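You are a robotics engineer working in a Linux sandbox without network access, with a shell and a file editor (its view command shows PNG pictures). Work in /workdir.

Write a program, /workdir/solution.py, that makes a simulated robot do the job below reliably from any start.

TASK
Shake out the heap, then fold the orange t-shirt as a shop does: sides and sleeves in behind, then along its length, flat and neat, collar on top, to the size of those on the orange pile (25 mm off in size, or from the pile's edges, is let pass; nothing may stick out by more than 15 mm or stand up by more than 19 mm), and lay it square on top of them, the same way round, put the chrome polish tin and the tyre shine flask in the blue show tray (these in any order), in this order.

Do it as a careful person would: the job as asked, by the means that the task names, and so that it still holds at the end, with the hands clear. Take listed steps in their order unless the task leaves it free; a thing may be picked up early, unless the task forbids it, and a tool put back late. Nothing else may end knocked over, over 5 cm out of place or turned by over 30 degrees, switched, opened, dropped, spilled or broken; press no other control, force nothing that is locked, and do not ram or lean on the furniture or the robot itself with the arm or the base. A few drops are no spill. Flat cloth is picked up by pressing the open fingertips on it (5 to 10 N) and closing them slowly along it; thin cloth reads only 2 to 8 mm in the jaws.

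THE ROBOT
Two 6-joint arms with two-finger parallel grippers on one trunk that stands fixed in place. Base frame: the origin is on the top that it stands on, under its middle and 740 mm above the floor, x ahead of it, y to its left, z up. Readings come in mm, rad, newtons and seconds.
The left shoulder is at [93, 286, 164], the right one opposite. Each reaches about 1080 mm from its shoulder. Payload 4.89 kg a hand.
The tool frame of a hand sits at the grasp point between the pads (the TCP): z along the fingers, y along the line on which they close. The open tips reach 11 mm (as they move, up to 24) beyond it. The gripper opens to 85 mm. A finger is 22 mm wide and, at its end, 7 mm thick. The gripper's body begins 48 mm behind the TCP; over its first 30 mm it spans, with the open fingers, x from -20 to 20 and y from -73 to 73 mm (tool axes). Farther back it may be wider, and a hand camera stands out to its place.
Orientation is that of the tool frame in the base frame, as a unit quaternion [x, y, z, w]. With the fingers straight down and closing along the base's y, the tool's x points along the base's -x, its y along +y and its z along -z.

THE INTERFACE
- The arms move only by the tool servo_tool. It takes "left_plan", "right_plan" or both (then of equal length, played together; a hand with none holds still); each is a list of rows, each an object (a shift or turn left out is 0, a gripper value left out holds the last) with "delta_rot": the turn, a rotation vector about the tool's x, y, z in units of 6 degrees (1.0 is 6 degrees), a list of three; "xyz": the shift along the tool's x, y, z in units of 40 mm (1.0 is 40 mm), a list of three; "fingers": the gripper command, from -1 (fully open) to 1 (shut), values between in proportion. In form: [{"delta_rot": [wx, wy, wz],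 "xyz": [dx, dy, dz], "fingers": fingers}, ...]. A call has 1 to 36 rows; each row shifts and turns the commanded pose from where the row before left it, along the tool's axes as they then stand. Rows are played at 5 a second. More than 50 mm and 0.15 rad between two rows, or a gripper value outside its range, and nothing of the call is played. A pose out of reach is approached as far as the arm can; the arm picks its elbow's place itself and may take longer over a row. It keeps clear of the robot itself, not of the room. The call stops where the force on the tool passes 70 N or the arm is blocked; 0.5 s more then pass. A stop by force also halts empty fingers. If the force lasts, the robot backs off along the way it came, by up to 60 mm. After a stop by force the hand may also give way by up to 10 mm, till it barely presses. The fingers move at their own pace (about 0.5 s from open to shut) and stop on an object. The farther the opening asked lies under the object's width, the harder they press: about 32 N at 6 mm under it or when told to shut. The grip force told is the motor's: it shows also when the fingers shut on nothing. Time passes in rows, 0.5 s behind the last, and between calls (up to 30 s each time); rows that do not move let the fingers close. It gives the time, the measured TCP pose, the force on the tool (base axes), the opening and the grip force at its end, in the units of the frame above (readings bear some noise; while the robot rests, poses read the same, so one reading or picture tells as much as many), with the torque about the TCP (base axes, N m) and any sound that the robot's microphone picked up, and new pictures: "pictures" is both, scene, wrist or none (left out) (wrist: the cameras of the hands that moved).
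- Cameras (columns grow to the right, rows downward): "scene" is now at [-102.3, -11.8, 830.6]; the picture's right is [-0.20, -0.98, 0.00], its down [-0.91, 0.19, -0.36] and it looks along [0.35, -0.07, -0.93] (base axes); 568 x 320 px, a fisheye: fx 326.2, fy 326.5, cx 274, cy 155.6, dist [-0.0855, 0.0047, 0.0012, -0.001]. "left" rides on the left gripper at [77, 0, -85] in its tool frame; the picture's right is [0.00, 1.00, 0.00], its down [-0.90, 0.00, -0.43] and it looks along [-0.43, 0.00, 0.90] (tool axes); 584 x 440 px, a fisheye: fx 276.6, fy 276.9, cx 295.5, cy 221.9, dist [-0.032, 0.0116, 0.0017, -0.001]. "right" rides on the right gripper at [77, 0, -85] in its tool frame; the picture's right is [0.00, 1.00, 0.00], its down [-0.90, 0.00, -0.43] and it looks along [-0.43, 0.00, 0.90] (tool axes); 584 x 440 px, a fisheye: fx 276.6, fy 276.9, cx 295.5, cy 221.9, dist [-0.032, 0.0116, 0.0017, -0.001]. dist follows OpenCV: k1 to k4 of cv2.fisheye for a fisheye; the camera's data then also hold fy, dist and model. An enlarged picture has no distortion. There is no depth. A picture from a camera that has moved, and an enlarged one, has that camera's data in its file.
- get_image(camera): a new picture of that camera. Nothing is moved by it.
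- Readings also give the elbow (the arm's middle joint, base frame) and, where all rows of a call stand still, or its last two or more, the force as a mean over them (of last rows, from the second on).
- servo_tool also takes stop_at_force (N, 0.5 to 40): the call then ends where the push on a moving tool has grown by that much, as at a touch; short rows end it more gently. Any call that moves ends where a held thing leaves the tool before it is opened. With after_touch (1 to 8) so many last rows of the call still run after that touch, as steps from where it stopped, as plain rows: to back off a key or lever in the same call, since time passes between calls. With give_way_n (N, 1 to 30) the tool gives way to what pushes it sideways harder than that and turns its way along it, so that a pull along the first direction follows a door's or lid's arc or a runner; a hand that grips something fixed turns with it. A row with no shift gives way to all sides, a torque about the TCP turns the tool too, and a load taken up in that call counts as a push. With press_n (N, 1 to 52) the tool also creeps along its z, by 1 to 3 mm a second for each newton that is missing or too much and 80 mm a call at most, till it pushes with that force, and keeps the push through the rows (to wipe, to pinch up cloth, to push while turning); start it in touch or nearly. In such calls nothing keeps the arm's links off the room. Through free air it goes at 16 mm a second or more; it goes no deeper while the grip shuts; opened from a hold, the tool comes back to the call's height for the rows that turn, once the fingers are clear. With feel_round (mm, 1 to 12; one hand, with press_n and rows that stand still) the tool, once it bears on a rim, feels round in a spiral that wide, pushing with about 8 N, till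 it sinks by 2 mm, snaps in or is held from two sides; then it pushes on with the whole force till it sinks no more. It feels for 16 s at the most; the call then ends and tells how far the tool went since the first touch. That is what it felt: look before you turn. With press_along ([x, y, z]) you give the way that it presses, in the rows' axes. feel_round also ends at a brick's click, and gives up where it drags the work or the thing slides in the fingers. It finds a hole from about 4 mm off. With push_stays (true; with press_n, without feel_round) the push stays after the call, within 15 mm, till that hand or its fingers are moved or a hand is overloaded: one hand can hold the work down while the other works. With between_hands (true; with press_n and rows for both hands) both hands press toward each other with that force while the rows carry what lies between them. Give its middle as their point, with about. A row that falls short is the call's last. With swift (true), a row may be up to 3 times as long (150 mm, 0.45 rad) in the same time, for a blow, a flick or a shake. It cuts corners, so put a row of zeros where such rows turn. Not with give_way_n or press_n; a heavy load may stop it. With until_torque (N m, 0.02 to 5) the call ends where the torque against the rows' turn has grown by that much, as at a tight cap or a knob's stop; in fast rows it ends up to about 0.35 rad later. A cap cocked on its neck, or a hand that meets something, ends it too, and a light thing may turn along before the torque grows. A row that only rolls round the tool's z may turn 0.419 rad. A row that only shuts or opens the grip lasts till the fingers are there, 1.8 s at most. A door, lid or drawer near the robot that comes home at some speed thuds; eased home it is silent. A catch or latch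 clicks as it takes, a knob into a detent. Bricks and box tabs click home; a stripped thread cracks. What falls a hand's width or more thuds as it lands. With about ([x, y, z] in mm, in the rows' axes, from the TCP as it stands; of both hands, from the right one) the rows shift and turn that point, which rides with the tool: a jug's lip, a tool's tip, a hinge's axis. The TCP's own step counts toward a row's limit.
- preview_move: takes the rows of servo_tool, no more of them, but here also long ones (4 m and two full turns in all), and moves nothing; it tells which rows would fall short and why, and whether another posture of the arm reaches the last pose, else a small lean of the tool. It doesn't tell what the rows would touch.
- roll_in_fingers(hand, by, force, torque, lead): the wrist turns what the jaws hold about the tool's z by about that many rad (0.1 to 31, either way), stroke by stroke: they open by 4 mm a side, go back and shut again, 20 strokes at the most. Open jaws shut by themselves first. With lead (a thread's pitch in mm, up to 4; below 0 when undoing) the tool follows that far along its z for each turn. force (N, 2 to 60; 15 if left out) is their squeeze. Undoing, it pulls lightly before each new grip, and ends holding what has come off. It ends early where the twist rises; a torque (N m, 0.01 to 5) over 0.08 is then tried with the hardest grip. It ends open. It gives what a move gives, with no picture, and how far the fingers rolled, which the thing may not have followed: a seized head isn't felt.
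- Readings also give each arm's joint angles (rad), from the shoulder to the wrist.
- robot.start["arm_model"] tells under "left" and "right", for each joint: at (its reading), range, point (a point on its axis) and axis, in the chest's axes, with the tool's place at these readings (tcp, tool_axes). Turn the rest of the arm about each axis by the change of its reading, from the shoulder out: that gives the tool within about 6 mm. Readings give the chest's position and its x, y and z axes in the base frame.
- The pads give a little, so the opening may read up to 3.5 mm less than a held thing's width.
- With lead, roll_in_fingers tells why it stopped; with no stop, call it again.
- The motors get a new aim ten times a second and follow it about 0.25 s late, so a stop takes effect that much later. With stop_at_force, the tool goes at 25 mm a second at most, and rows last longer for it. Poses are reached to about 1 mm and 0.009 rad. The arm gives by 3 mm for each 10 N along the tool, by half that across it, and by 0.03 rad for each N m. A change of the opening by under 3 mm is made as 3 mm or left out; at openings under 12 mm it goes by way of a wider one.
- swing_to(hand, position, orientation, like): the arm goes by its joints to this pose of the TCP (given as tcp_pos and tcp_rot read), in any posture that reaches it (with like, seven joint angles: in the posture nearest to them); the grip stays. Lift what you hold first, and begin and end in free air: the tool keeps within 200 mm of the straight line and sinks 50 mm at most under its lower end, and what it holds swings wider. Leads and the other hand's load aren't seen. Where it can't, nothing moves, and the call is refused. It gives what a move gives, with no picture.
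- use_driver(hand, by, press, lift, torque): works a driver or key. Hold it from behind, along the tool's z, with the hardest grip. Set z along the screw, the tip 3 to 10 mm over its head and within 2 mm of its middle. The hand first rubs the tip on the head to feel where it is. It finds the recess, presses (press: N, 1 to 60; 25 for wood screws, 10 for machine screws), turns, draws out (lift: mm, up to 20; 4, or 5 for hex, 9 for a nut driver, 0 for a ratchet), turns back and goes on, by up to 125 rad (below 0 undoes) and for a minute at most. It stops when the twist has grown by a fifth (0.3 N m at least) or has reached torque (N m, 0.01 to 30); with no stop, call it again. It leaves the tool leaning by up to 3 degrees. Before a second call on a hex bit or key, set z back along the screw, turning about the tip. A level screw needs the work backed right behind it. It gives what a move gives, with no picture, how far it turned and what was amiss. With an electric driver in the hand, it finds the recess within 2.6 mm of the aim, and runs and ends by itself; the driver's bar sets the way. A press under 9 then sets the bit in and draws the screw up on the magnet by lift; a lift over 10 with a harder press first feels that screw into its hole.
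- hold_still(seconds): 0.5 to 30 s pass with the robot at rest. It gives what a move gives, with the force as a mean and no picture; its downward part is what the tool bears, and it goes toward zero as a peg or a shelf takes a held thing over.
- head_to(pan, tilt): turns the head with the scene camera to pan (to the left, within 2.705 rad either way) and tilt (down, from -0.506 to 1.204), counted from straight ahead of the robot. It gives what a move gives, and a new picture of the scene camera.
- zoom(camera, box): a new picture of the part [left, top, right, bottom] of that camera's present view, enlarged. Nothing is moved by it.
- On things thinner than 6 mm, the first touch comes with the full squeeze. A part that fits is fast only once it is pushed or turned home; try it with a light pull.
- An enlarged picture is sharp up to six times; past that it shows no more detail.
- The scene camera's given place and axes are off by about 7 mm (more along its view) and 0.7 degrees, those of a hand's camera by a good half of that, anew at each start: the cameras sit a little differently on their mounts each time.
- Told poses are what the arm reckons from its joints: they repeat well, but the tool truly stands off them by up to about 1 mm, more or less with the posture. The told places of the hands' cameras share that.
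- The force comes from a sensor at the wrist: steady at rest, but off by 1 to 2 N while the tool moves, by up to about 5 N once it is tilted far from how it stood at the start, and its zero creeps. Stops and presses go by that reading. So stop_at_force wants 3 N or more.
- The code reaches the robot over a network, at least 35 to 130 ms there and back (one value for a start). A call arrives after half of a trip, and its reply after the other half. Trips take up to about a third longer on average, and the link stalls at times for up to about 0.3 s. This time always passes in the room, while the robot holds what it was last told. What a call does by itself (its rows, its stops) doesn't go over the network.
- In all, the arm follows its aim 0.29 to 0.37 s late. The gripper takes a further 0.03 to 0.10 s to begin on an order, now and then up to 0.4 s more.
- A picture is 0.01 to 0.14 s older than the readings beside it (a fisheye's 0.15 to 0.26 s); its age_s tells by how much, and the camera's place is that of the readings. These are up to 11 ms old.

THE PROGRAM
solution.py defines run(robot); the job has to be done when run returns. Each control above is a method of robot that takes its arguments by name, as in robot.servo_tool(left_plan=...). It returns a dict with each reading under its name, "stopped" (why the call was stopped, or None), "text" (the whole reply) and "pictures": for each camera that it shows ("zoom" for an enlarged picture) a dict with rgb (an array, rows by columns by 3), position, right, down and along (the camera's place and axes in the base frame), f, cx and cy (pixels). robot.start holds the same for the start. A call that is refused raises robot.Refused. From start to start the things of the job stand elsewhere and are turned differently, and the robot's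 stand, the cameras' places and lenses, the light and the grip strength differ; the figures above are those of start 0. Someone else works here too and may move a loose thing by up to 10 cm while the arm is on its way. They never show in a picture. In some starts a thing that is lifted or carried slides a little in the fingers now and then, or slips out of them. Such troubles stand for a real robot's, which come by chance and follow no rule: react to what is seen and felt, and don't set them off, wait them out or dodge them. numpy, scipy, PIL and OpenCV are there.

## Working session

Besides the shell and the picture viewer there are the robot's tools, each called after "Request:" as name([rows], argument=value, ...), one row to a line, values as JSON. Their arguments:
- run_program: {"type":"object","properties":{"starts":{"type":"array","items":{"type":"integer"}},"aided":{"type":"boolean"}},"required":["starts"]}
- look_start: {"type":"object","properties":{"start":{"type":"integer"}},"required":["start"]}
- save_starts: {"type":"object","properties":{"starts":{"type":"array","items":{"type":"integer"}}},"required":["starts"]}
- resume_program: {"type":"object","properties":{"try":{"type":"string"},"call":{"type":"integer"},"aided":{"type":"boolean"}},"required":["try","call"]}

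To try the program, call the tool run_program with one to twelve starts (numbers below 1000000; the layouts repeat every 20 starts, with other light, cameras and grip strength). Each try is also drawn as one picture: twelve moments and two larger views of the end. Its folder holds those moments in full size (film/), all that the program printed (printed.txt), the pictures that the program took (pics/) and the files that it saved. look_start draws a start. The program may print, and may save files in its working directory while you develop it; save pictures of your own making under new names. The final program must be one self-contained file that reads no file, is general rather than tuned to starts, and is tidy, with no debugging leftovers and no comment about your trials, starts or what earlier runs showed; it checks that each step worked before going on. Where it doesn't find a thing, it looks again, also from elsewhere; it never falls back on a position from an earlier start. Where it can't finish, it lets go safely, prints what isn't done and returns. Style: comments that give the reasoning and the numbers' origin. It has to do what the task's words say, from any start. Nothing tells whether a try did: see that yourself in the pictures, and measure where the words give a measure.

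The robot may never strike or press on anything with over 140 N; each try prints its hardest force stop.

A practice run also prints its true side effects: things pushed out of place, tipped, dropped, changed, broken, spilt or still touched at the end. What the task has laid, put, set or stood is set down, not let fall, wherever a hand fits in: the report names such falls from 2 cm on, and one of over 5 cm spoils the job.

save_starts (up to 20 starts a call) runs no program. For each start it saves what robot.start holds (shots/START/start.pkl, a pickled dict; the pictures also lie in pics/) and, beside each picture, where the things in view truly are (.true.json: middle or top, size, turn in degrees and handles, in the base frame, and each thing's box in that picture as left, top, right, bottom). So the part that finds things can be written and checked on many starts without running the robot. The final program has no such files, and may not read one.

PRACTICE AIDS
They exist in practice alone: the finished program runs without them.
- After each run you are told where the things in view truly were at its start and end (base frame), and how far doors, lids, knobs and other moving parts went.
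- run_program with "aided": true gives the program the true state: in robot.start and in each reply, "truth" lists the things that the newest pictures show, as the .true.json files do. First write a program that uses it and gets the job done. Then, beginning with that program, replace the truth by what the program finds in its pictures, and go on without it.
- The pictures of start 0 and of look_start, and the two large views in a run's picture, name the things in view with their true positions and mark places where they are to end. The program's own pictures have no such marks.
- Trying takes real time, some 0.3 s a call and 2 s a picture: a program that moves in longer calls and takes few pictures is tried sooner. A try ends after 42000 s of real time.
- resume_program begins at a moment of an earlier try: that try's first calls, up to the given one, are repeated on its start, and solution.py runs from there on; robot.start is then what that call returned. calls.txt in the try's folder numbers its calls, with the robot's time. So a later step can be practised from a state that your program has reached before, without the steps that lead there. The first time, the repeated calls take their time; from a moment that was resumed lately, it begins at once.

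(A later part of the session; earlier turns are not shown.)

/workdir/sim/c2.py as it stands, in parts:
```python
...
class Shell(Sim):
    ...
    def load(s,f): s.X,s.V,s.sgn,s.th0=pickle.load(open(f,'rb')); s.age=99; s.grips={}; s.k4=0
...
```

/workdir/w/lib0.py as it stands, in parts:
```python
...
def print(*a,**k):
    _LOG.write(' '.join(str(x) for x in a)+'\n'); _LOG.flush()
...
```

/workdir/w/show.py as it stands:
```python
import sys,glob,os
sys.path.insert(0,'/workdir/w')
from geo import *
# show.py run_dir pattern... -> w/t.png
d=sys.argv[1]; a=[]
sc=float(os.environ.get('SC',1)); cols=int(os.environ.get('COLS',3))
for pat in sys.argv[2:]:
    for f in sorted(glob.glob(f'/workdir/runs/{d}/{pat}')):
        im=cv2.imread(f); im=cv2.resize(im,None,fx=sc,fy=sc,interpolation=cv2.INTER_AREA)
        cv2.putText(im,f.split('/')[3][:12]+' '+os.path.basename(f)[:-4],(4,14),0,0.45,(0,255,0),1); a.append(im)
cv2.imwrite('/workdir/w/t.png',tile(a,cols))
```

```bash
cd /workdir; cat sim/c2.py; cat sim/k3.py; cat sim/go.sh; cat sim/ops.py; cat sim/cl.py
```

```text
from ops import *
import cl
S=28.6
def gmesh(h):
    half=[(229,0),(229,400),(291,372),(352,490),(229,586),(76,667),(40,649)]
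    poly=np.array(half+[(0,645)]+[(-x,y) for x,y in half[::-1]],np.float32); cl.POLY=poly
    B=[]
    for a,b in zip(poly,np.roll(poly,-1,0)):
        n=max(1,int(round(np.linalg.norm(b-a)/h))); B+=[a+(b-a)*i/n for i in range(n)]
    I=[(i*h,j*h) for i in range(-30,31) for j in range(50) if cv2.pointPolygonTest(poly,(float(i*h),float(j*h)),True)>0.55*h]
    P=np.vstack([B,I]).astype(float); rs=np.random.RandomState(0)
    T=Delaunay(P+rs.randn(*P.shape)*0.05).simplices
    def ar(t): a,b=P[t[1]]-P[t[0]],P[t[2]]-P[t[0]]; return abs(a[0]*b[1]-a[1]*b[0])/2
    return P,np.array([t for t in T if cv2.pointPolygonTest(poly,tuple(map(float,P[t].mean(0))),True)>1 and ar(t)>20])
cl.mesh=gmesh
def make(h=S,**k): return Sim(h,**{'k':4e5,'dt':7e-4,**k})
def pinch2(s,a,b,w=40):
    """a,b: material points"""
    s.pinch({'L':(s.at(*a)[:2].copy(),0),'R':(s.at(*b)[:2].copy(),0)},w); return s.grips['L']['p'].copy(),s.grips['R']['p'].copy()
def zfold(s,xf=143,turnL=290,turnR=290,beyond=45,w=280):
    L,R=pinch2(s,(xf,600),(xf,20)); L=L+7*Y; R=R-7*Y; L[2]=R[2]=0; L[0]=R[0]=xf
    def two(t,z,zr=None): return {'L':L+X*t+z*Z,'R':R+X*t+(zr or z)*Z}
    s.move(two(-50,120),300); s.move(two(-130,330),400); s.move(two(-70,515),400); s.move(two(-70,500),40)
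    s.move(two(-w-beyond,turnL,turnR)); s.wait(0.1); s.move(two(-150,135)); s.move(two(-40,30)); s.move(two(0,6),150); s.release()
def prof(s,ys): return [tuple(np.round(edges(s,y)).astype(int).tolist()) for y in ys]
def scoop2(s,y,layers=2,inset=27):
    a,b=edges(s,y); return press(s,{'R':np.array([a+inset,y]),'L':np.array([b-inset,y])},layers,(27,15))
def path(s,g,st,speed=240):
    for y,z in st: s.move({h:g[h]+Y*y+Z*z for h in g},speed)
def hem(s): return [s.at(x,0).round().astype(int).tolist() for x in (-229,0,229)]
def widths(s,n=6):
    ys=np.linspace(s.X[:,1].min()+20,s.X[:,1].max()-55,n); return [int(np.diff(np.round(edges(s,y)))[0]) for y in ys]
def edges(s,y):
    a,b=s.X[s.e[:,0]],s.X[s.e[:,1]]; m=(a[:,1]-y)*(b[:,1]-y)<0; t=(y-a[m,1])/(b[m,1]-a[m,1]); x=a[m,0]+t*(b[m,0]-a[m,0]); return x.min(),x.max()
class Shell(Sim):
    """bending torque proportional to the angle"""
    def __init__(s,h,c=20,**k):
        Sim.__init__(s,h,c=0,**k); P=s.P; E={}
        for t in s.T:
            for i in range(3): E.setdefault(tuple(sorted((t[i],t[(i+1)%3]))),[]).append(t[(i+2)%3])
        H=np.array([(a,b,o[0],o[1]) for (a,b),o in E.items() if len(o)==2]); s.H=H
        e=P[H[:,1]]-P[H[:,0]]; l=np.linalg.norm(e,axis=1); e/=l[:,None]; hs=[];ts=[]
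        for j in (2,3):
            d=P[H[:,j]]-P[H[:,0]]; hs.append(np.abs(d[:,0]*e[:,1]-d[:,1]*e[:,0])); ts.append((d*e).sum(1)/l)
        s.h1,s.h2=hs; area=cv2.contourArea(cl.POLY)/s.n; s.kb=G/area*c**3*l/((hs[0]+hs[1])/2); m=len(H); r=np.arange(m)
        def M(j,t): return sp.csr_matrix((np.r_[np.ones(m),-(1-t),-t],(np.tile(r,3),np.r_[H[:,j],H[:,0],H[:,1]])),(m,s.n))
        s.M1,s.M2=M(2,ts[0]),M(3,ts[1]); s.M1t,s.M2t=s.M1.T.tocsr(),s.M2.T.tocsr(); s.th0=np.zeros(m); s.Q=s.Q*0; s.k4=0; s.plast=None
    def load(s,f): s.X,s.V,s.sgn,s.th0=pickle.load(open(f,'rb')); s.age=99; s.grips={}; s.k4=0
    def save(s,f): pickle.dump((s.X,s.V,s.sgn,s.th0),open(f,'wb'))
    def sub(s):
        if s.k4%2==0:
            X=s.X; e=X[s.H[:,1]]-X[s.H[:,0]]; e/=np.sqrt(dot(e,e))[:,None]
            n1=cross(e,s.M1@X); n2=cross(s.M2@X,e); n1/=np.sqrt(dot(n1,n1))[:,None]+1e-9; n2/=np.sqrt(dot(n2,n2))[:,None]+1e-9
            th=np.arctan2(dot(cross(n2,n1),e),dot(n1,n2)); th=s.th0+(th-s.th0+np.pi)%(2*np.pi)-np.pi; T=-s.kb*(th+0.5*(th-s.th0)); s.th0=th
            s.Fb=s.M1t@(n1*(T/s.h1)[:,None])+s.M2t@(n2*(T/s.h2)[:,None])
        s.k4+=1; s.V+=s.Fb*s.dt; Sim.sub(s)
HEX=mesh
def make(h=S,grid=True,**k):
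    cl.mesh=gmesh; gmesh(h)
    if not grid: cl.mesh=HEX
    return Shell(h,**{'k':4e5,'dt':7e-4,**k})
ENS=[dict(h=20,grid=1,c=29,mu=0.4,muc=1.0),dict(h=20,grid=0,c=28,mu=0.45,muc=1.0)]
def heights(s,z0=0):
    lo=s.X[:,:2].min(0)-4; n=(np.ptp(s.X[:,:2],axis=0)/4+3).astype(int); H=np.zeros(n)
    for a in np.linspace(0,1,8):
        for b in np.linspace(0,1-a,8):
            p=s.X[s.T[:,0]]*a+s.X[s.T[:,1]]*b+s.X[s.T[:,2]]*(1-a-b); i=((p[:,:2]-lo)/4).astype(int); np.maximum.at(H,(i[:,0],i[:,1]),p[:,2]-z0)
    v=H[H>0.5]; return 'h50/90/max %d/%d/%d'%tuple(np.percentile(v,[50,90,100]))
def rep(s,n=6): return '%s %s %s'%(widths(s,n),s.info().split(' top')[0],heights(s))
def hemrep(s): y0=s.X[:,1].min(); return 'hem %s'%[(int(s.at(x,0)[0]),int(s.at(x,0)[1]-y0)) for x in (-229,0,229)]
from c2 import *
import sys
part=int(sys.argv[1]); t0=time.time()
s=make(**ENS[part])
# face up; near fold line x=-xf; lay away (+x)
xf=140; L,R=pinch2(s,(-xf,600),(-xf,20)); L=L+7*Y; R=R-7*Y; L[2]=R[2]=0; L[0]=R[0]=0
two=lambda t,z,tr=None,zr=None:{'L':L+X*t+z*Z,'R':R+X*(t if tr is None else tr)+(zr or z)*Z}
s.move(two(-90,120),300); s.move(two(-100,400),400); s.move(two(-330,520,-230),400); s.wait(.3); s.move(two(-345,490,-235),100)
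s.move(two(-235,372)); s.move(two(-50,185)); s.move(two(110,30)); s.move(two(140,10),150); s.release()
print('A',rep(s),prof(s,[20,300,600]),s.at(0,300).round()); s.draw('A'); s.save(f'A{part}.pkl')
for loop in (20,):
    x0=s.at(0,300)[0]; far=edges(s,300)[1]
    tip=s.at(338,485)[:2].copy(); hm=s.at(215,14)[:2].copy(); s.pinch({'L':(tip,0),'R':(hm,0)},40); a={h:s.grips[h]['p'].copy() for h in 'LR'}
    fold=far-286+loop/2; b={h:np.array([2*fold-a[h][0],a[h][1],a[h][2]]) for h in a}
    b={h:b[h]-X*loop for h in b}
    arc(s,a,b,zend=12); s.release(); print('B',rep(s),prof(s,[20,300,600])); s.draw('B'); s.save(f'B{part}.pkl')
y0=s.X[:,1].min(); top=s.X[:,1].max(); g=scoop2(s,y0+18); d=top-362-(y0+18)
drag=300; f=d-drag
path(s,g,[(-60,50),(f-.8*d,.55*d),(f-.3*d,.85*d),(f+.3*d,.85*d),(f+.75*d,.5*d),(f+d-25,25)]); s.release()
print('hem',rep(s),hemrep(s)); s.draw('hem'); s.save(f'H{part}.pkl')
# page turn by the far edge
y0,y1=s.X[:,1].min(),s.X[:,1].max(); xa,xb=edges(s,(y0+y1)/2)
g=press(s,{'R':np.array([xb-27,y0+30]),'L':np.array([xb-27,y1-85])},4,(27,15)); w=xb-xa-27
for t in np.linspace(0,np.pi,7)[1:]:
    s.move({h:g[h]+X*(-w*(1-np.cos(t)))+Z*(w*.97*np.sin(t)+5) for h in g},rot=ry(-np.degrees(t)*.5))
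s.release(); print('page',rep(s),hemrep(s)); s.draw('page')
# flip end over end
s.load(f'H{part}.pkl'); g=scoop2(s,y1-90,4); t=y1-90-y0
for q in np.linspace(0,np.pi,7)[1:]:
    s.move({h:g[h]+Y*(-t*(1-np.cos(q)))+Z*((t+30)*np.sin(q)+5) for h in g},rot=rx(np.degrees(q)))
s.release(); print('flip',rep(s),hemrep(s)); s.draw('flip'); s.draw('flip',az=90,el=3)
pickle.dump(s.shots,open(f'/tmp/o{part}.pkl','wb')); print(time.time()-t0)
export OMP_NUM_THREADS=1 OPENBLAS_NUM_THREADS=1; cd /workdir/sim; (python3 $1 0 > /tmp/l0 2>&1 & python3 $1 1 > /tmp/l1 2>&1; wait); cat /tmp/l0 /tmp/l1; python3 -c "
from cl import *
sheet(pickle.load(open('/tmp/o0.pkl','rb'))+pickle.load(open('/tmp/o1.pkl','rb')),${2:-8}); im=cv2.imread('/workdir/w/t.png'); cv2.imwrite('/workdir/w/t.png',cv2.resize(im,None,fx=${3:-.5},fy=${3:-.5},interpolation=cv2.INTER_AREA))"
from cl import *
Z=np.array([0,0,1.]); X=np.array([1.,0,0]); Y=np.array([0,1.,0])
def tuck(s,sg,xf,w=40,H=225,over=30):
    L=s.at(sg*xf,612)[:2].copy(); R=s.at(sg*xf,15)[:2].copy(); L[0]=R[0]=s.at(0,300)[0]+sg*xf
    s.pinch({'L':(L,0),'R':(R,0)},w); o=sg*X; L=s.grips['L']['p']+5*Y; R=s.grips['R']['p']-5*Y
    two=lambda t,z:{'L':L+o*t+z*Z,'R':R+o*t+z*Z}
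    s.move(two(-30,45)); s.move(two(-(H-35),H)); s.move(two(-20,30)); s.move(two(over,4)); s.release()
def edges(s,y):
    m=np.abs(s.X[:,1]-y)<12; return s.X[m,0].min(),s.X[m,0].max()
def arc(s,a,b,hf=0.42,n=8,speed=240,zend=6,rot=None):
    """a,b: hand->point; half-ellipse"""
    for i in range(1,n+1):
        t=np.pi*i/n
        s.move({h:a[h]+(b[h]-a[h])*(1-np.cos(t))/2+Z*(np.sin(t)*hf*np.linalg.norm(b[h]-a[h])+zend*i/n) for h in a},speed)
def side_over(s,sg,xf=139,loop=22):
    x0=s.at(0,300)[0]; tip=s.at(sg*335,505).copy(); hem=s.at(sg*215,14).copy()
    s.pinch({'L':(tip[:2],0),'R':(hem[:2],0)},40); a={h:s.grips[h]['p'].copy() for h in 'LR'}
    b={h:np.array([x0+sg*(2*xf+loop)-(a[h][0]-x0),a[h][1],a[h][2]]) for h in a}
    arc(s,a,b,zend=10); s.release()
def press(s,spec,layers,r=(13,13),z0=0,depth=99):
    """press a patch flat and clamp it"""
    top=z0+1.5+(layers-1)*s.th+1; n=int(0.35/s.dt)
    for k in range(n):
        for p in spec.values():
            m=(np.abs(s.X[:,0]-p[0])<r[0]+4)&(np.abs(s.X[:,1]-p[1])<r[1]+4); c=top+max(0,40*(1-k/n*1.3))
            z=s.X[:,2]+s.V[:,2]*s.dt; o=m&(z>c); s.V[o,2]=np.maximum((c-s.X[o,2])/s.dt,-250); s.V[o,:2]*=0.5
        s.sub()
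    for h,p in spec.items():
        i=np.where((np.abs(s.X[:,0]-p[0])<r[0])&(np.abs(s.X[:,1]-p[1])<r[1]))[0]; q=np.array([p[0],p[1],z0+1.5])
        s.grips[h]=dict(i=i,p=q,R=Rot.identity(),loc=s.X[i]-q,goal=s.X[i].copy())
    return {h:s.grips[h]['p'].copy() for h in spec}
def rx(d): return Rot.from_euler('x',d,degrees=True)
def ry(d): return Rot.from_euler('y',d,degrees=True)
"""Rough own cloth model (mm, s, unit vertex mass) to screen fold paths."""
import numpy as np, cv2, time, scipy.sparse as sp, pickle
from scipy.spatial import Delaunay, cKDTree
from scipy.spatial.transform import Rotation as Rot
G=9810.
HALF=[(229,0),(229,415),(291,395),(352,515),(85,650),(75,665),(40,648)]
POLY=np.array(HALF+[(0,645)]+[(-x,y) for x,y in HALF[::-1]],np.float32)
def mesh(h):
    B=[]
    for a,b in zip(POLY,np.roll(POLY,-1,0)):
        n=max(1,int(round(np.linalg.norm(b-a)/h))); B+=[a+(b-a)*i/n for i in range(n)]
    I=[(x,y+(i%2)*h/2) for i,x in enumerate(np.arange(-30,31)*h*0.866) for y in np.arange(0,50)*h]
    I=[p for p in I if cv2.pointPolygonTest(POLY,(float(p[0]),float(p[1])),True)>0.55*h]
    P=np.vstack([B,I]).astype(float); rs=np.random.RandomState(0)
    T=Delaunay(P+rs.randn(*P.shape)*0.01).simplices
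    def ar(t): a,b=P[t[1]]-P[t[0]],P[t[2]]-P[t[0]]; return abs(a[0]*b[1]-a[1]*b[0])/2
    return P,np.array([t for t in T if cv2.pointPolygonTest(POLY,tuple(map(float,P[t].mean(0))),True)>1 and ar(t)>10])
def dot(a,b): return np.einsum('ij,ij->i',a,b)
def cross(a,b): return np.stack([a[:,1]*b[:,2]-a[:,2]*b[:,1],a[:,2]*b[:,0]-a[:,0]*b[:,2],a[:,0]*b[:,1]-a[:,1]*b[:,0]],1)
class Sim:
    def __init__(s,h=17,c=16,mu=0.6,muc=0.5,th=3.5,k=6e5,dt=6e-4):
        s.P,s.T=P,T=mesh(h); n=s.n=len(P); s.h=h; s.mu,s.muc,s.th,s.k,s.dt=mu,muc,th,k,dt
        E={}
        for t in T:
            for i in range(3): E.setdefault(tuple(sorted((t[i],t[(i+1)%3]))),[]).append(t[(i+2)%3])
        e=np.array(list(E)); s.e=e; m=len(e); s.L=np.linalg.norm(P[e[:,0]]-P[e[:,1]],axis=1)
        s.D=sp.csr_matrix((np.r_[np.ones(m),-np.ones(m)],(np.r_[np.arange(m),np.arange(m)],np.r_[e[:,0],e[:,1]])),(m,n)); s.Dt=s.D.T.tocsr()
        def cot(o,a,b): a,b=P[a]-P[o],P[b]-P[o]; return a@b/abs(a[0]*b[1]-a[1]*b[0])
        rows=[];cols=[];vals=[];r=0
        for (a,b),o in E.items():
            if len(o)<2: continue
            c1,c2,c3,c4=cot(a,b,o[0]),cot(a,b,o[1]),cot(b,a,o[0]),cot(b,a,o[1])
            l2=((P[a]-P[b])**2).sum(); A=l2/2*(1/(c1+c3)+1/(c2+c4))
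            K=np.array([c3+c4,c1+c2,-c1-c3,-c2-c4])*np.sqrt(1/A)
            rows+=[r]*4; cols+=[a,b,o[0],o[1]]; vals+=list(K); r+=1
        K=sp.csr_matrix((vals,(rows,cols)),(r,n)); area=cv2.contourArea(POLY)/n
        s.Q=(K.T@K).tocsr()*(G/area*c**3)
        s.X=np.c_[P,np.full(n,1.5)]; s.V=np.zeros((n,3)); s.boxes=[]; s.grips={}; s.t=0; s.shots=[]
        s.cen=P[T].mean(1); s.age=99; s.sgn={}
    def broad(s):
        X=s.X; C=X[s.T].mean(1); M=cKDTree(X).sparse_distance_matrix(cKDTree(C),s.h*0.62+s.th+6,output_type='ndarray')
        i,j=M['i'],M['j']; ok=((s.P[i]-s.cen[j])**2).sum(1)>(1.9*s.h)**2; i,j=i[ok],j[ok]
        t=s.T[j]; a=X[t[:,0]]; e1=X[t[:,1]]-a; e2=X[t[:,2]]-a; N=cross(e1,e2); A=np.sqrt(dot(N,N))+1e-9; N/=A[:,None]; d=X[i]-a
        w1=dot(cross(d,e2),N)/A; w2=dot(cross(e1,d),N)/A; W=np.stack([1-w1-w2,w1,w2],1); h=dot(d,N)
        ok=(W.min(1)>-0.2)&(np.abs(h)<s.th+7); i,j,t,N,W,h=i[ok],j[ok],t[ok],N[ok],W[ok],h[ok]
        W=np.maximum(W,0); W/=W.sum(1)[:,None]; key=i*10000+j; sg=np.sign(h)
        if len(s.sgn) and len(s.sgn[0]):
            k0,s0=s.sgn; p=np.clip(np.searchsorted(k0,key),0,len(k0)-1); old=(k0[p]==key)&(np.abs(h)<s.th*0.7); sg=np.where(old,s0[p],sg)
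        o=np.argsort(key); s.sgn=(key[o],sg[o]); s.N=N*sg[:,None]; m=len(i); r=np.arange(m)
        s.C=sp.csr_matrix((np.r_[np.ones(m),-W.T.ravel()],(np.tile(r,4),np.r_[i,t.T.ravel()])),(m,s.n)); s.Ct=s.C.T.tocsr(); s.age=0
    def sub(s):
        X,V,dt=s.X,s.V,s.dt
        if s.age>=8: s.broad()
        s.age+=1
        d=s.D@X; l=np.sqrt(dot(d,d)); d/=l[:,None]
        F=-(s.Dt@(d*(s.k*(l-s.L)+120*dot(s.D@V,d))[:,None]))-s.Q@(X+0.0005*V); F[:,2]-=G; F-=3.0*V
        if s.C.shape[0]:
            pen=s.th-dot(s.C@X,s.N); rv=s.C@V; vn=dot(rv,s.N); fn=np.where(pen>0,np.maximum(0,3e4*pen-40*vn),0)
            vt=rv-vn[:,None]*s.N; sp_=np.sqrt(dot(vt,vt))+1e-9
            F+=s.Ct@(s.N*fn[:,None]-vt*(np.minimum(s.muc*fn/sp_,220))[:,None])
        V+=F*dt
        z=X[:,2]+V[:,2]*dt; floor=np.full(s.n,1.5); 
        for (x0,x1,y0,y1,top) in s.boxes:
            g=np.stack([X[:,0]-x0,x1-X[:,0],X[:,1]-y0,y1-X[:,1]],1); k=g.argmin(1); ins=g.min(1)
            on=(ins>0)&(X[:,2]>top-3); floor[on]=top+1.5
            side=(ins>0)&~on; 
            if side.any():
                nn=np.array([[-1,0,0],[1,0,0],[0,-1,0],[0,1,0.]])[k[side]]; X[side]+=nn*ins[side,None]; V[side]-=nn*np.minimum(0,dot(V[side],nn))[:,None]
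        J=np.maximum(0,floor-z)/dt; V[:,2]+=np.minimum(J,300+np.maximum(0,-V[:,2])); vt=np.hypot(V[:,0],V[:,1])+1e-9
        V[:,:2]*=np.maximum(0,1-s.mu*J/vt)[:,None]
        for g in s.grips.values(): V[g['i']]=(g['goal']-X[g['i']])/dt
        X+=V*dt; s.t+=dt
    def wait(s,t):
        for g in s.grips.values(): g['goal']=s.X[g['i']].copy()
        for _ in range(int(t/s.dt)): s.sub()
    def pinch(s,spec,w=45,top_only=False):
        """spec: name -> (xy, closing direction angle). Folds what lies between the tips up into a ridge."""
        for h,(p,a) in spec.items():
            y=np.array([np.cos(a),np.sin(a),0]); x=np.array([-y[1],y[0],0]); p=np.array([p[0],p[1],0.]); d=s.X-p
            i=np.where((np.abs(d@x)<12)&(np.abs(d@y)<w/2))[0]; z0=s.X[i,2].min(); b=d[i]@y; dz=np.minimum(s.X[i,2]-z0,12); p[2]=z0
            tgt=p+np.outer(d[i]@x,x)+np.outer(np.sign(b)*np.minimum(np.abs(b),2+dz*0.8),y); tgt[:,2]=z0+dz+(w/2-np.abs(b))*0.9
            s.grips[h]=dict(i=i,a=s.X[i].copy(),b=tgt,p=p,R=Rot.identity(),loc=tgt-p)
        n=int(0.4/s.dt)
        for k in range(1,n+1):
            for g in s.grips.values():
                if 'a' in g: g['goal']=g['a']+(g['b']-g['a'])*k/n
            s.sub()
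        for g in s.grips.values(): g.pop('a',None)
    def clamp(s,spec,r=14):
        for h,p in spec.items():
            i=np.where(np.abs(s.X[:,:2]-p[:2]).max(1)<r)[0]; p=np.array([p[0],p[1],s.X[i,2].min()])
            s.grips[h]=dict(i=i,p=p,R=Rot.identity(),loc=s.X[i]-p,goal=s.X[i].copy())
    def move(s,goal,speed=240,rot=None):
        p0={h:s.grips[h]['p'].copy() for h in goal}; R0={h:s.grips[h]['R'] for h in goal}
        n=max(1,int(max(max(np.linalg.norm(np.array(goal[h])-p0[h]) for h in goal)/speed,0.15)/s.dt)); A={}
        for h in goal:
            g=s.grips[h]; R1=R0[h] if rot is None else (rot[h] if isinstance(rot,dict) else rot); w=(R1*R0[h].inv()).as_rotvec()
            A[h]=(Rot.from_rotvec(np.outer(np.arange(1,n+1)/n,w))*R0[h]).as_matrix(); g['R']=R1
        for k in range(n):
            for h in goal:
                g=s.grips[h]; g['p']=p0[h]+(np.array(goal[h])-p0[h])*(k+1)/n; g['goal']=g['p']+g['loc']@A[h][k].T
            s.sub()
    def release(s,t=0.7): s.grips={}; s.wait(t)
    def at(s,x,y): return s.X[np.argmin(((s.P-[x,y])**2).sum(1))]
    def save(s,f): pickle.dump((s.X,s.V,s.sgn),open(f,'wb'))
    def load(s,f): s.X,s.V,s.sgn=pickle.load(open(f,'rb')); s.age=99; s.grips={}
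    def draw(s,text='',az=0,el=90,c=None,sc=0.55,size=(400,400)):
        az,el=np.radians([az,el]); f=np.array([-np.sin(az)*np.cos(el),np.cos(az)*np.cos(el),-np.sin(el)]); r=np.array([np.cos(az),np.sin(az),0]); d=np.cross(f,r)
        c=(s.X.max(0)+s.X.min(0))/2 if c is None else np.array(c,float); im=np.full((size[1],size[0],3),150,np.uint8)
        pr=lambda X:(np.stack([(X-c)@r*sc+size[0]/2,(X-c)@d*sc+size[1]/2],-1)*16).astype(np.int32)
        for (x0,x1,y0,y1,top) in s.boxes: cv2.polylines(im,[pr(np.array([[x0,y0,top],[x1,y0,top],[x1,y1,top],[x0,y1,top]],float))],True,(0,0,0),1,cv2.LINE_AA,4)
        Q=pr(s.X); t=s.X[s.T]; N=cross(t[:,1]-t[:,0],t[:,2]-t[:,0]); N/=np.linalg.norm(N,axis=1)[:,None]
        a,b=s.P[s.T[:,1]]-s.P[s.T[:,0]],s.P[s.T[:,2]]-s.P[s.T[:,0]]; N*=np.sign(a[:,0]*b[:,1]-a[:,1]*b[:,0])[:,None]; Lt=-f+0.6*r-0.5*d; Lt/=np.linalg.norm(Lt)
        for j in np.argsort(-(t.mean(1)@f)):
            front=N[j]@f<0; col=np.array([40,120,250] if front else [230,150,60.])
            if abs(s.cen[j,0])>229: col=col*[1,1.5,1]
            cv2.fillConvexPoly(im,Q[s.T[j]],tuple(map(float,np.clip(col*(0.3+0.7*abs(N[j]@Lt)),0,255))),8,4)
        for g in s.grips.values(): cv2.circle(im,tuple(map(int,pr(g['p'])//16)),4,(0,0,0),-1)
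        cv2.putText(im,text,(4,14),0,0.45,(0,0,0),1); s.shots.append(im)
    def info(s):
        e=np.ptp(s.X,axis=0); return '%dx%d top %d mean %d'%(e[0],e[1],s.X[:,2].max(),s.X[:,2].mean())
def sheet(a,cols,f='/workdir/w/t.png'):
    h,w=a[0].shape[:2]; W=np.zeros(((len(a)+cols-1)//cols*h,cols*w,3),np.uint8)
    for i,x in enumerate(a): W[i//cols*h:i//cols*h+h,i%cols*w:i%cols*w+w]=x
    cv2.imwrite(f,W)
```

```bash
cd /workdir; ls runs/010_start7 runs/010_start1; SC=0.5 COLS=6 python3 w/show.py '010_start7' 's_*.png'
```

```text
runs/010_start1:
calls.txt
film.png
log.pkl
log.txt
printed.txt
s_01_after_.png
s_02_lay_diagonal3.png
s_03_after_shake_out.png
s_04_after_lay_flat.png
s_05_fold_sides5.png
s_06_after_fold_sides.png
s_07_fold_length3.png
s_08_fold_length5.png
s_09_after_fold_length.png
s_10_stack3.png
s_11_stack6.png
s_12_stacked.png
s_13_trouble.png
s_14_after_trouble.png
solution.py
v_00_.png
v_01_shake_out.png
v_02_lay_flat.png
v_03_fold_sides.png
v_04_fold_length.png
v_05_trouble.png

runs/010_start7:
calls.txt
film.png
log.pkl
log.txt
printed.txt
s_01_after_.png
s_02_lay_diagonal3.png
s_03_after_shake_out.png
s_04_after_lay_flat.png
s_05_fold_sides5.png
s_06_after_fold_sides.png
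s_07_fold_length3.png
s_08_fold_length5.png
s_09_after_fold_length.png
s_10_stack3.png
s_11_stack6.png
s_12_stacked.png
s_13_returned.png
solution.py
v_00_.png
v_01_shake_out.png
v_02_lay_flat.png
v_03_fold_sides.png
v_04_fold_length.png
v_pile.png
```

View /workdir/w/t.png

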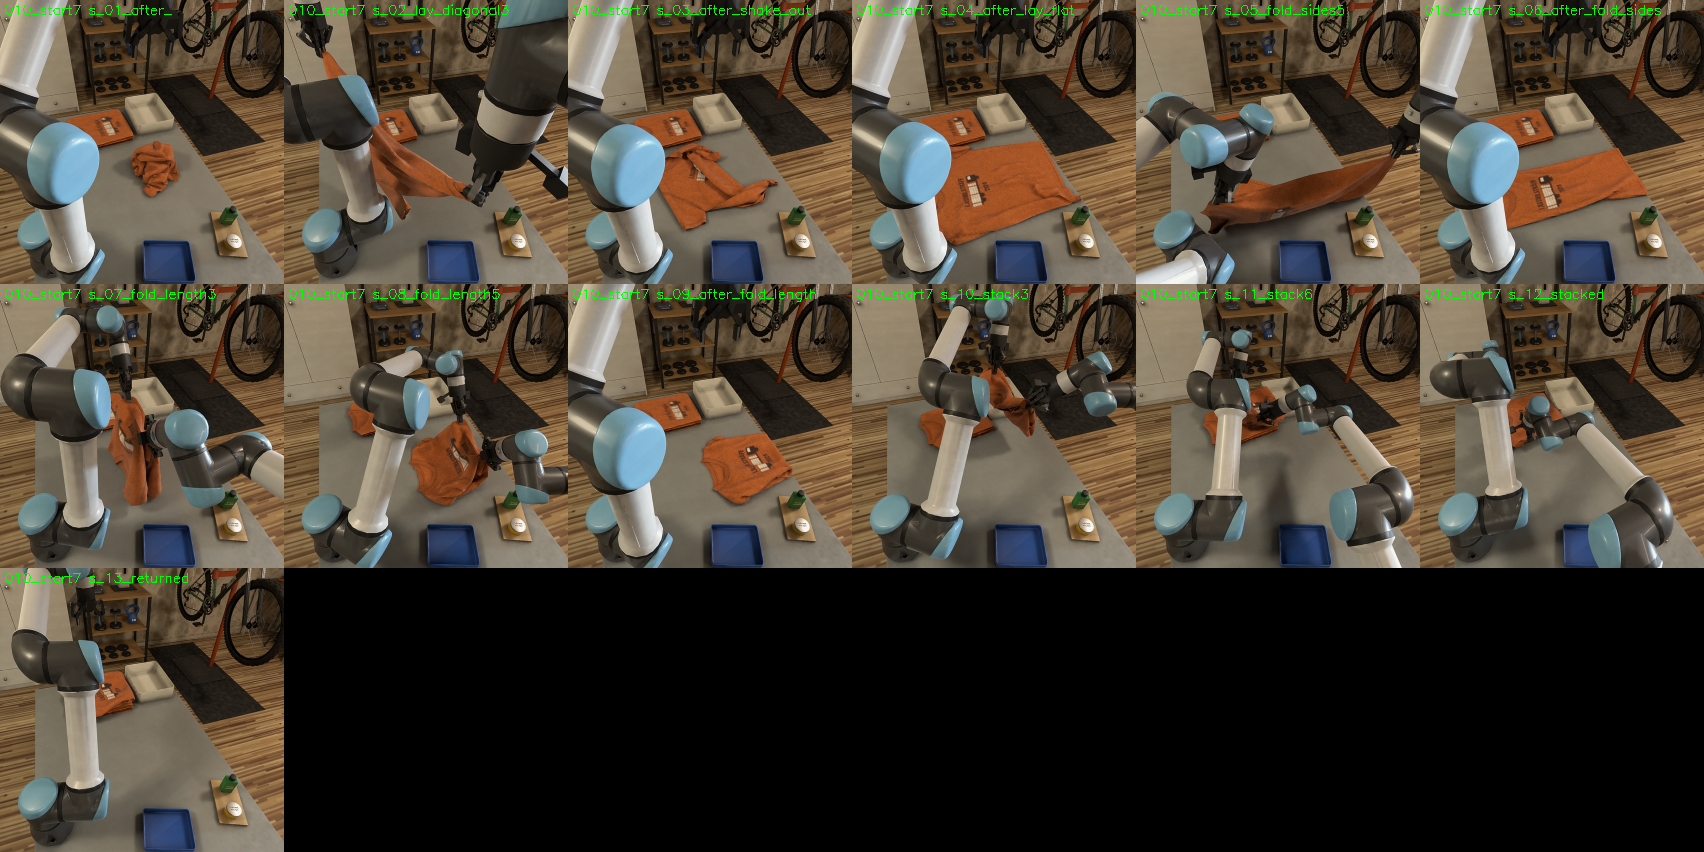

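```bash
cd /workdir; SC=0.5 COLS=6 python3 w/show.py '010_start*' 'v_02*.png' 'v_03*.png' 'v_04*.png'
```

```text
(no output)
```

View /workdir/w/t.png

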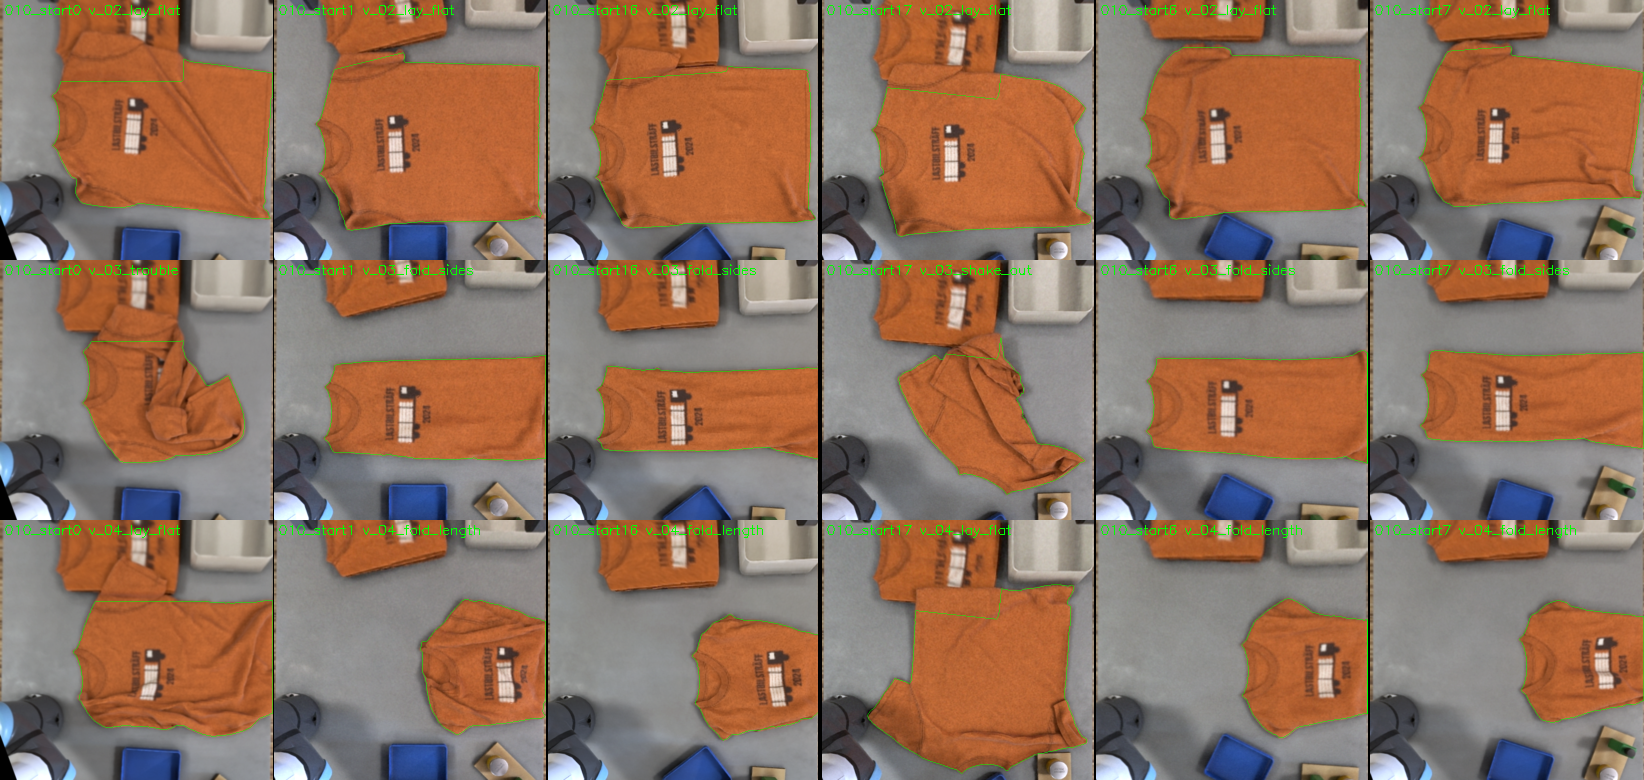

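```bash
cd /workdir; ls shots/0 shots/0/pics; python3 - <<'E'
import json,glob,numpy as np
def uv(p): return np.array([(p[0]+p[1]),(p[1]-p[0])])/2**.5
for n in range(20):
    T={}
    for f in sorted(glob.glob(f'shots/{n}/pics/*.true.json')):
        d=json.load(open(f)); 
        for t in (d if isinstance(d,list) else d.get('things',[])): T.setdefault(t['name'],t)
    if n==0: 
        for k,t in T.items(): print(k,t)
    print(n,' | '.join('%s %s y%d'%(k[:14],uv(t['centre']).round().astype(int).tolist(),t.get('yaw',45)-45) for k,t in T.items() if 'centre' in t))
E
```

```text
shots/0:
pics
start.pkl

shots/0/pics:
000_left.json
000_left.png
000_left.true.json
000_right.json
000_right.png
000_right.true.json
000_scene.json
000_scene.png
000_scene.true.json
orange t-shirt {'name': 'orange t-shirt', 'centre': [519.0, 262.0, 44.0], 'corners': [[506.0, 376.0, 3.0], [370.0, 206.0, 7.0], [546.0, 134.0, 10.0], [617.0, 271.0, 61.0]], 'top_z': 144.0, 'own_corners': [[447.0, 323.0, 4.0], [540.0, 268.0, 2.0], [374.0, 230.0, 12.0], [513.0, 353.0, 1.0]], 'lies_open': 0.12, 'neck': [574.0, 162.0, 5.0], 'box': [134, 51, 284, 235]}
chrome polish tin {'name': 'chrome polish tin', 'centre': [289.0, -126.0, 28.0], 'size': [52.0, 52.0, 36.0], 'yaw': -173.0, 'tilt': 0, 'foot_top_z': [10.0, 46.0], 'box': [12, 35, 57, 90]}
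meet tray {'name': 'meet tray', 'top': [196.0, 72.0, 4.0], 'size': [124.0, 164.0], 'yaw': 42.0}
tyre shine flask {'name': 'tyre shine flask', 'centre': [300.0, -215.0, 62.0], 'size': [44.0, 30.0, 103.0], 'yaw': -173.0, 'tilt': 0, 'foot_top_z': [10.0, 113.0], 'box': [6, 60, 30, 97]}
folded orange t-shirt {'name': 'folded orange t-shirt', 'centre': [586.0, 616.0, 29.0], 'size': [286.0, 372.0, 20.0], 'yaw': 45.0, 'tilt': 0, 'foot_top_z': [20.0, 39.0], 'box': [299, 63, 510, 303]}
polish board {'name': 'polish board', 'centre': [295.0, -170.0, 5.0], 'size': [100.0, 170.0, 10.0], 'yaw': -173.0, 'tilt': 0, 'foot_top_z': [0.0, 10.0], 'box': [1, 20, 77, 114]}
0 orange t-shirt [552, -182] y0 | chrome polish  [115, -293] y-218 | tyre shine fla [60, -364] y-218 | folded orange  [850, 21] y0 | polish board [88, -329] y-218
1 orange t-shirt [602, -232] y0 | chrome polish  [210, -350] y-224 | tyre shine fla [147, -414] y-224 | polish board [178, -382] y-224 | folded orange  [921, 4] y14
2 orange t-shirt [602, -232] y0 | chrome polish  [199, -328] y-185 | tyre shine fla [192, -418] y-185 | polish board [196, -373] y-185
3 orange t-shirt [602, -132] y0 | chrome polish  [273, -247] y131 | tyre shine fla [205, -307] y131 | polish board [239, -277] y131 | folded orange  [941, 70] y-1
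4 orange t-shirt [602, -232] y0 | chrome polish  [111, -415] y-42 | tyre shine fla [171, -348] y-42 | polish board [141, -381] y-42
5 orange t-shirt [602, -232] y0 | chrome polish  [210, -428] y58 | tyre shine fla [133, -380] y58 | polish board [172, -404] y58
6 orange t-shirt [557, -249] y0 | chrome polish  [149, -426] y-4 | tyre shine fla [156, -337] y-4 | polish board [153, -382] y-4
7 orange t-shirt [602, -232] y0 | chrome polish  [180, -378] y-111 | tyre shine fla [264, -409] y-111 | polish board [222, -393] y-111 | folded orange  [947, -23] y4
8 orange t-shirt [602, -232] y0 | chrome polish  [216, -325] y-207 | tyre shine fla [175, -404] y-207 | folded orange  [893, 1] y3 | polish board [197, -365] y-207
9 orange t-shirt [557, -249] y0 | chrome polish  [136, -380] y-68 | tyre shine fla [220, -346] y-68 | polish board [179, -363] y-68
10 orange t-shirt [502, -232] y0 | chrome polish  [187, -394] y104 | tyre shine fla [100, -414] y104 | polish board [144, -404] y104
11 orange t-shirt [602, -232] y0 | chrome polish  [294, -379] y90 | tyre shine fla [204, -379] y90 | polish board [249, -379] y90 | folded orange  [917, -26] y-2
12 orange t-shirt [602, -232] y0 | chrome polish  [108, -361] y-90 | tyre shine fla [198, -361] y-90 | polish board [153, -361] y-90 | folded orange  [882, -9] y-9
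13 orange t-shirt [602, -232] y0 | chrome polish  [175, -301] y-174 | tyre shine fla [185, -391] y-174 | polish board [180, -346] y-174 | folded orange  [917, -2] y-7
14 orange t-shirt [602, -232] y0 | chrome polish  [214, -404] y100 | tyre shine fla [126, -420] y100 | polish board [170, -413] y100
15 orange t-shirt [557, -249] y0 | chrome polish  [141, -421] y-16 | tyre shine fla [165, -334] y-16 | polish board [153, -378] y-16 | blue show tray [233, -115] y-16
16 orange t-shirt [508, -249] y0 | chrome polish  [65, -339] y-94 | tyre shine fla [156, -345] y-94 | polish board [110, -342] y-94 | folded orange  [866, -9] y4
17 orange t-shirt [502, -232] y0 | chrome polish  [200, -380] y91 | tyre shine fla [110, -383] y91 | polish board [155, -381] y91
18 orange t-shirt [557, -249] y0 | chrome polish  [293, -321] y85 | tyre shine fla [203, -313] y85 | polish board [248, -317] y85 | folded orange  [916, -4] y-17
19 orange t-shirt [602, -232] y0 | chrome polish  [177, -401] y4 | tyre shine fla [171, -311] y4 | polish board [175, -356] y4 | folded orange  [896, -13] y-7
```

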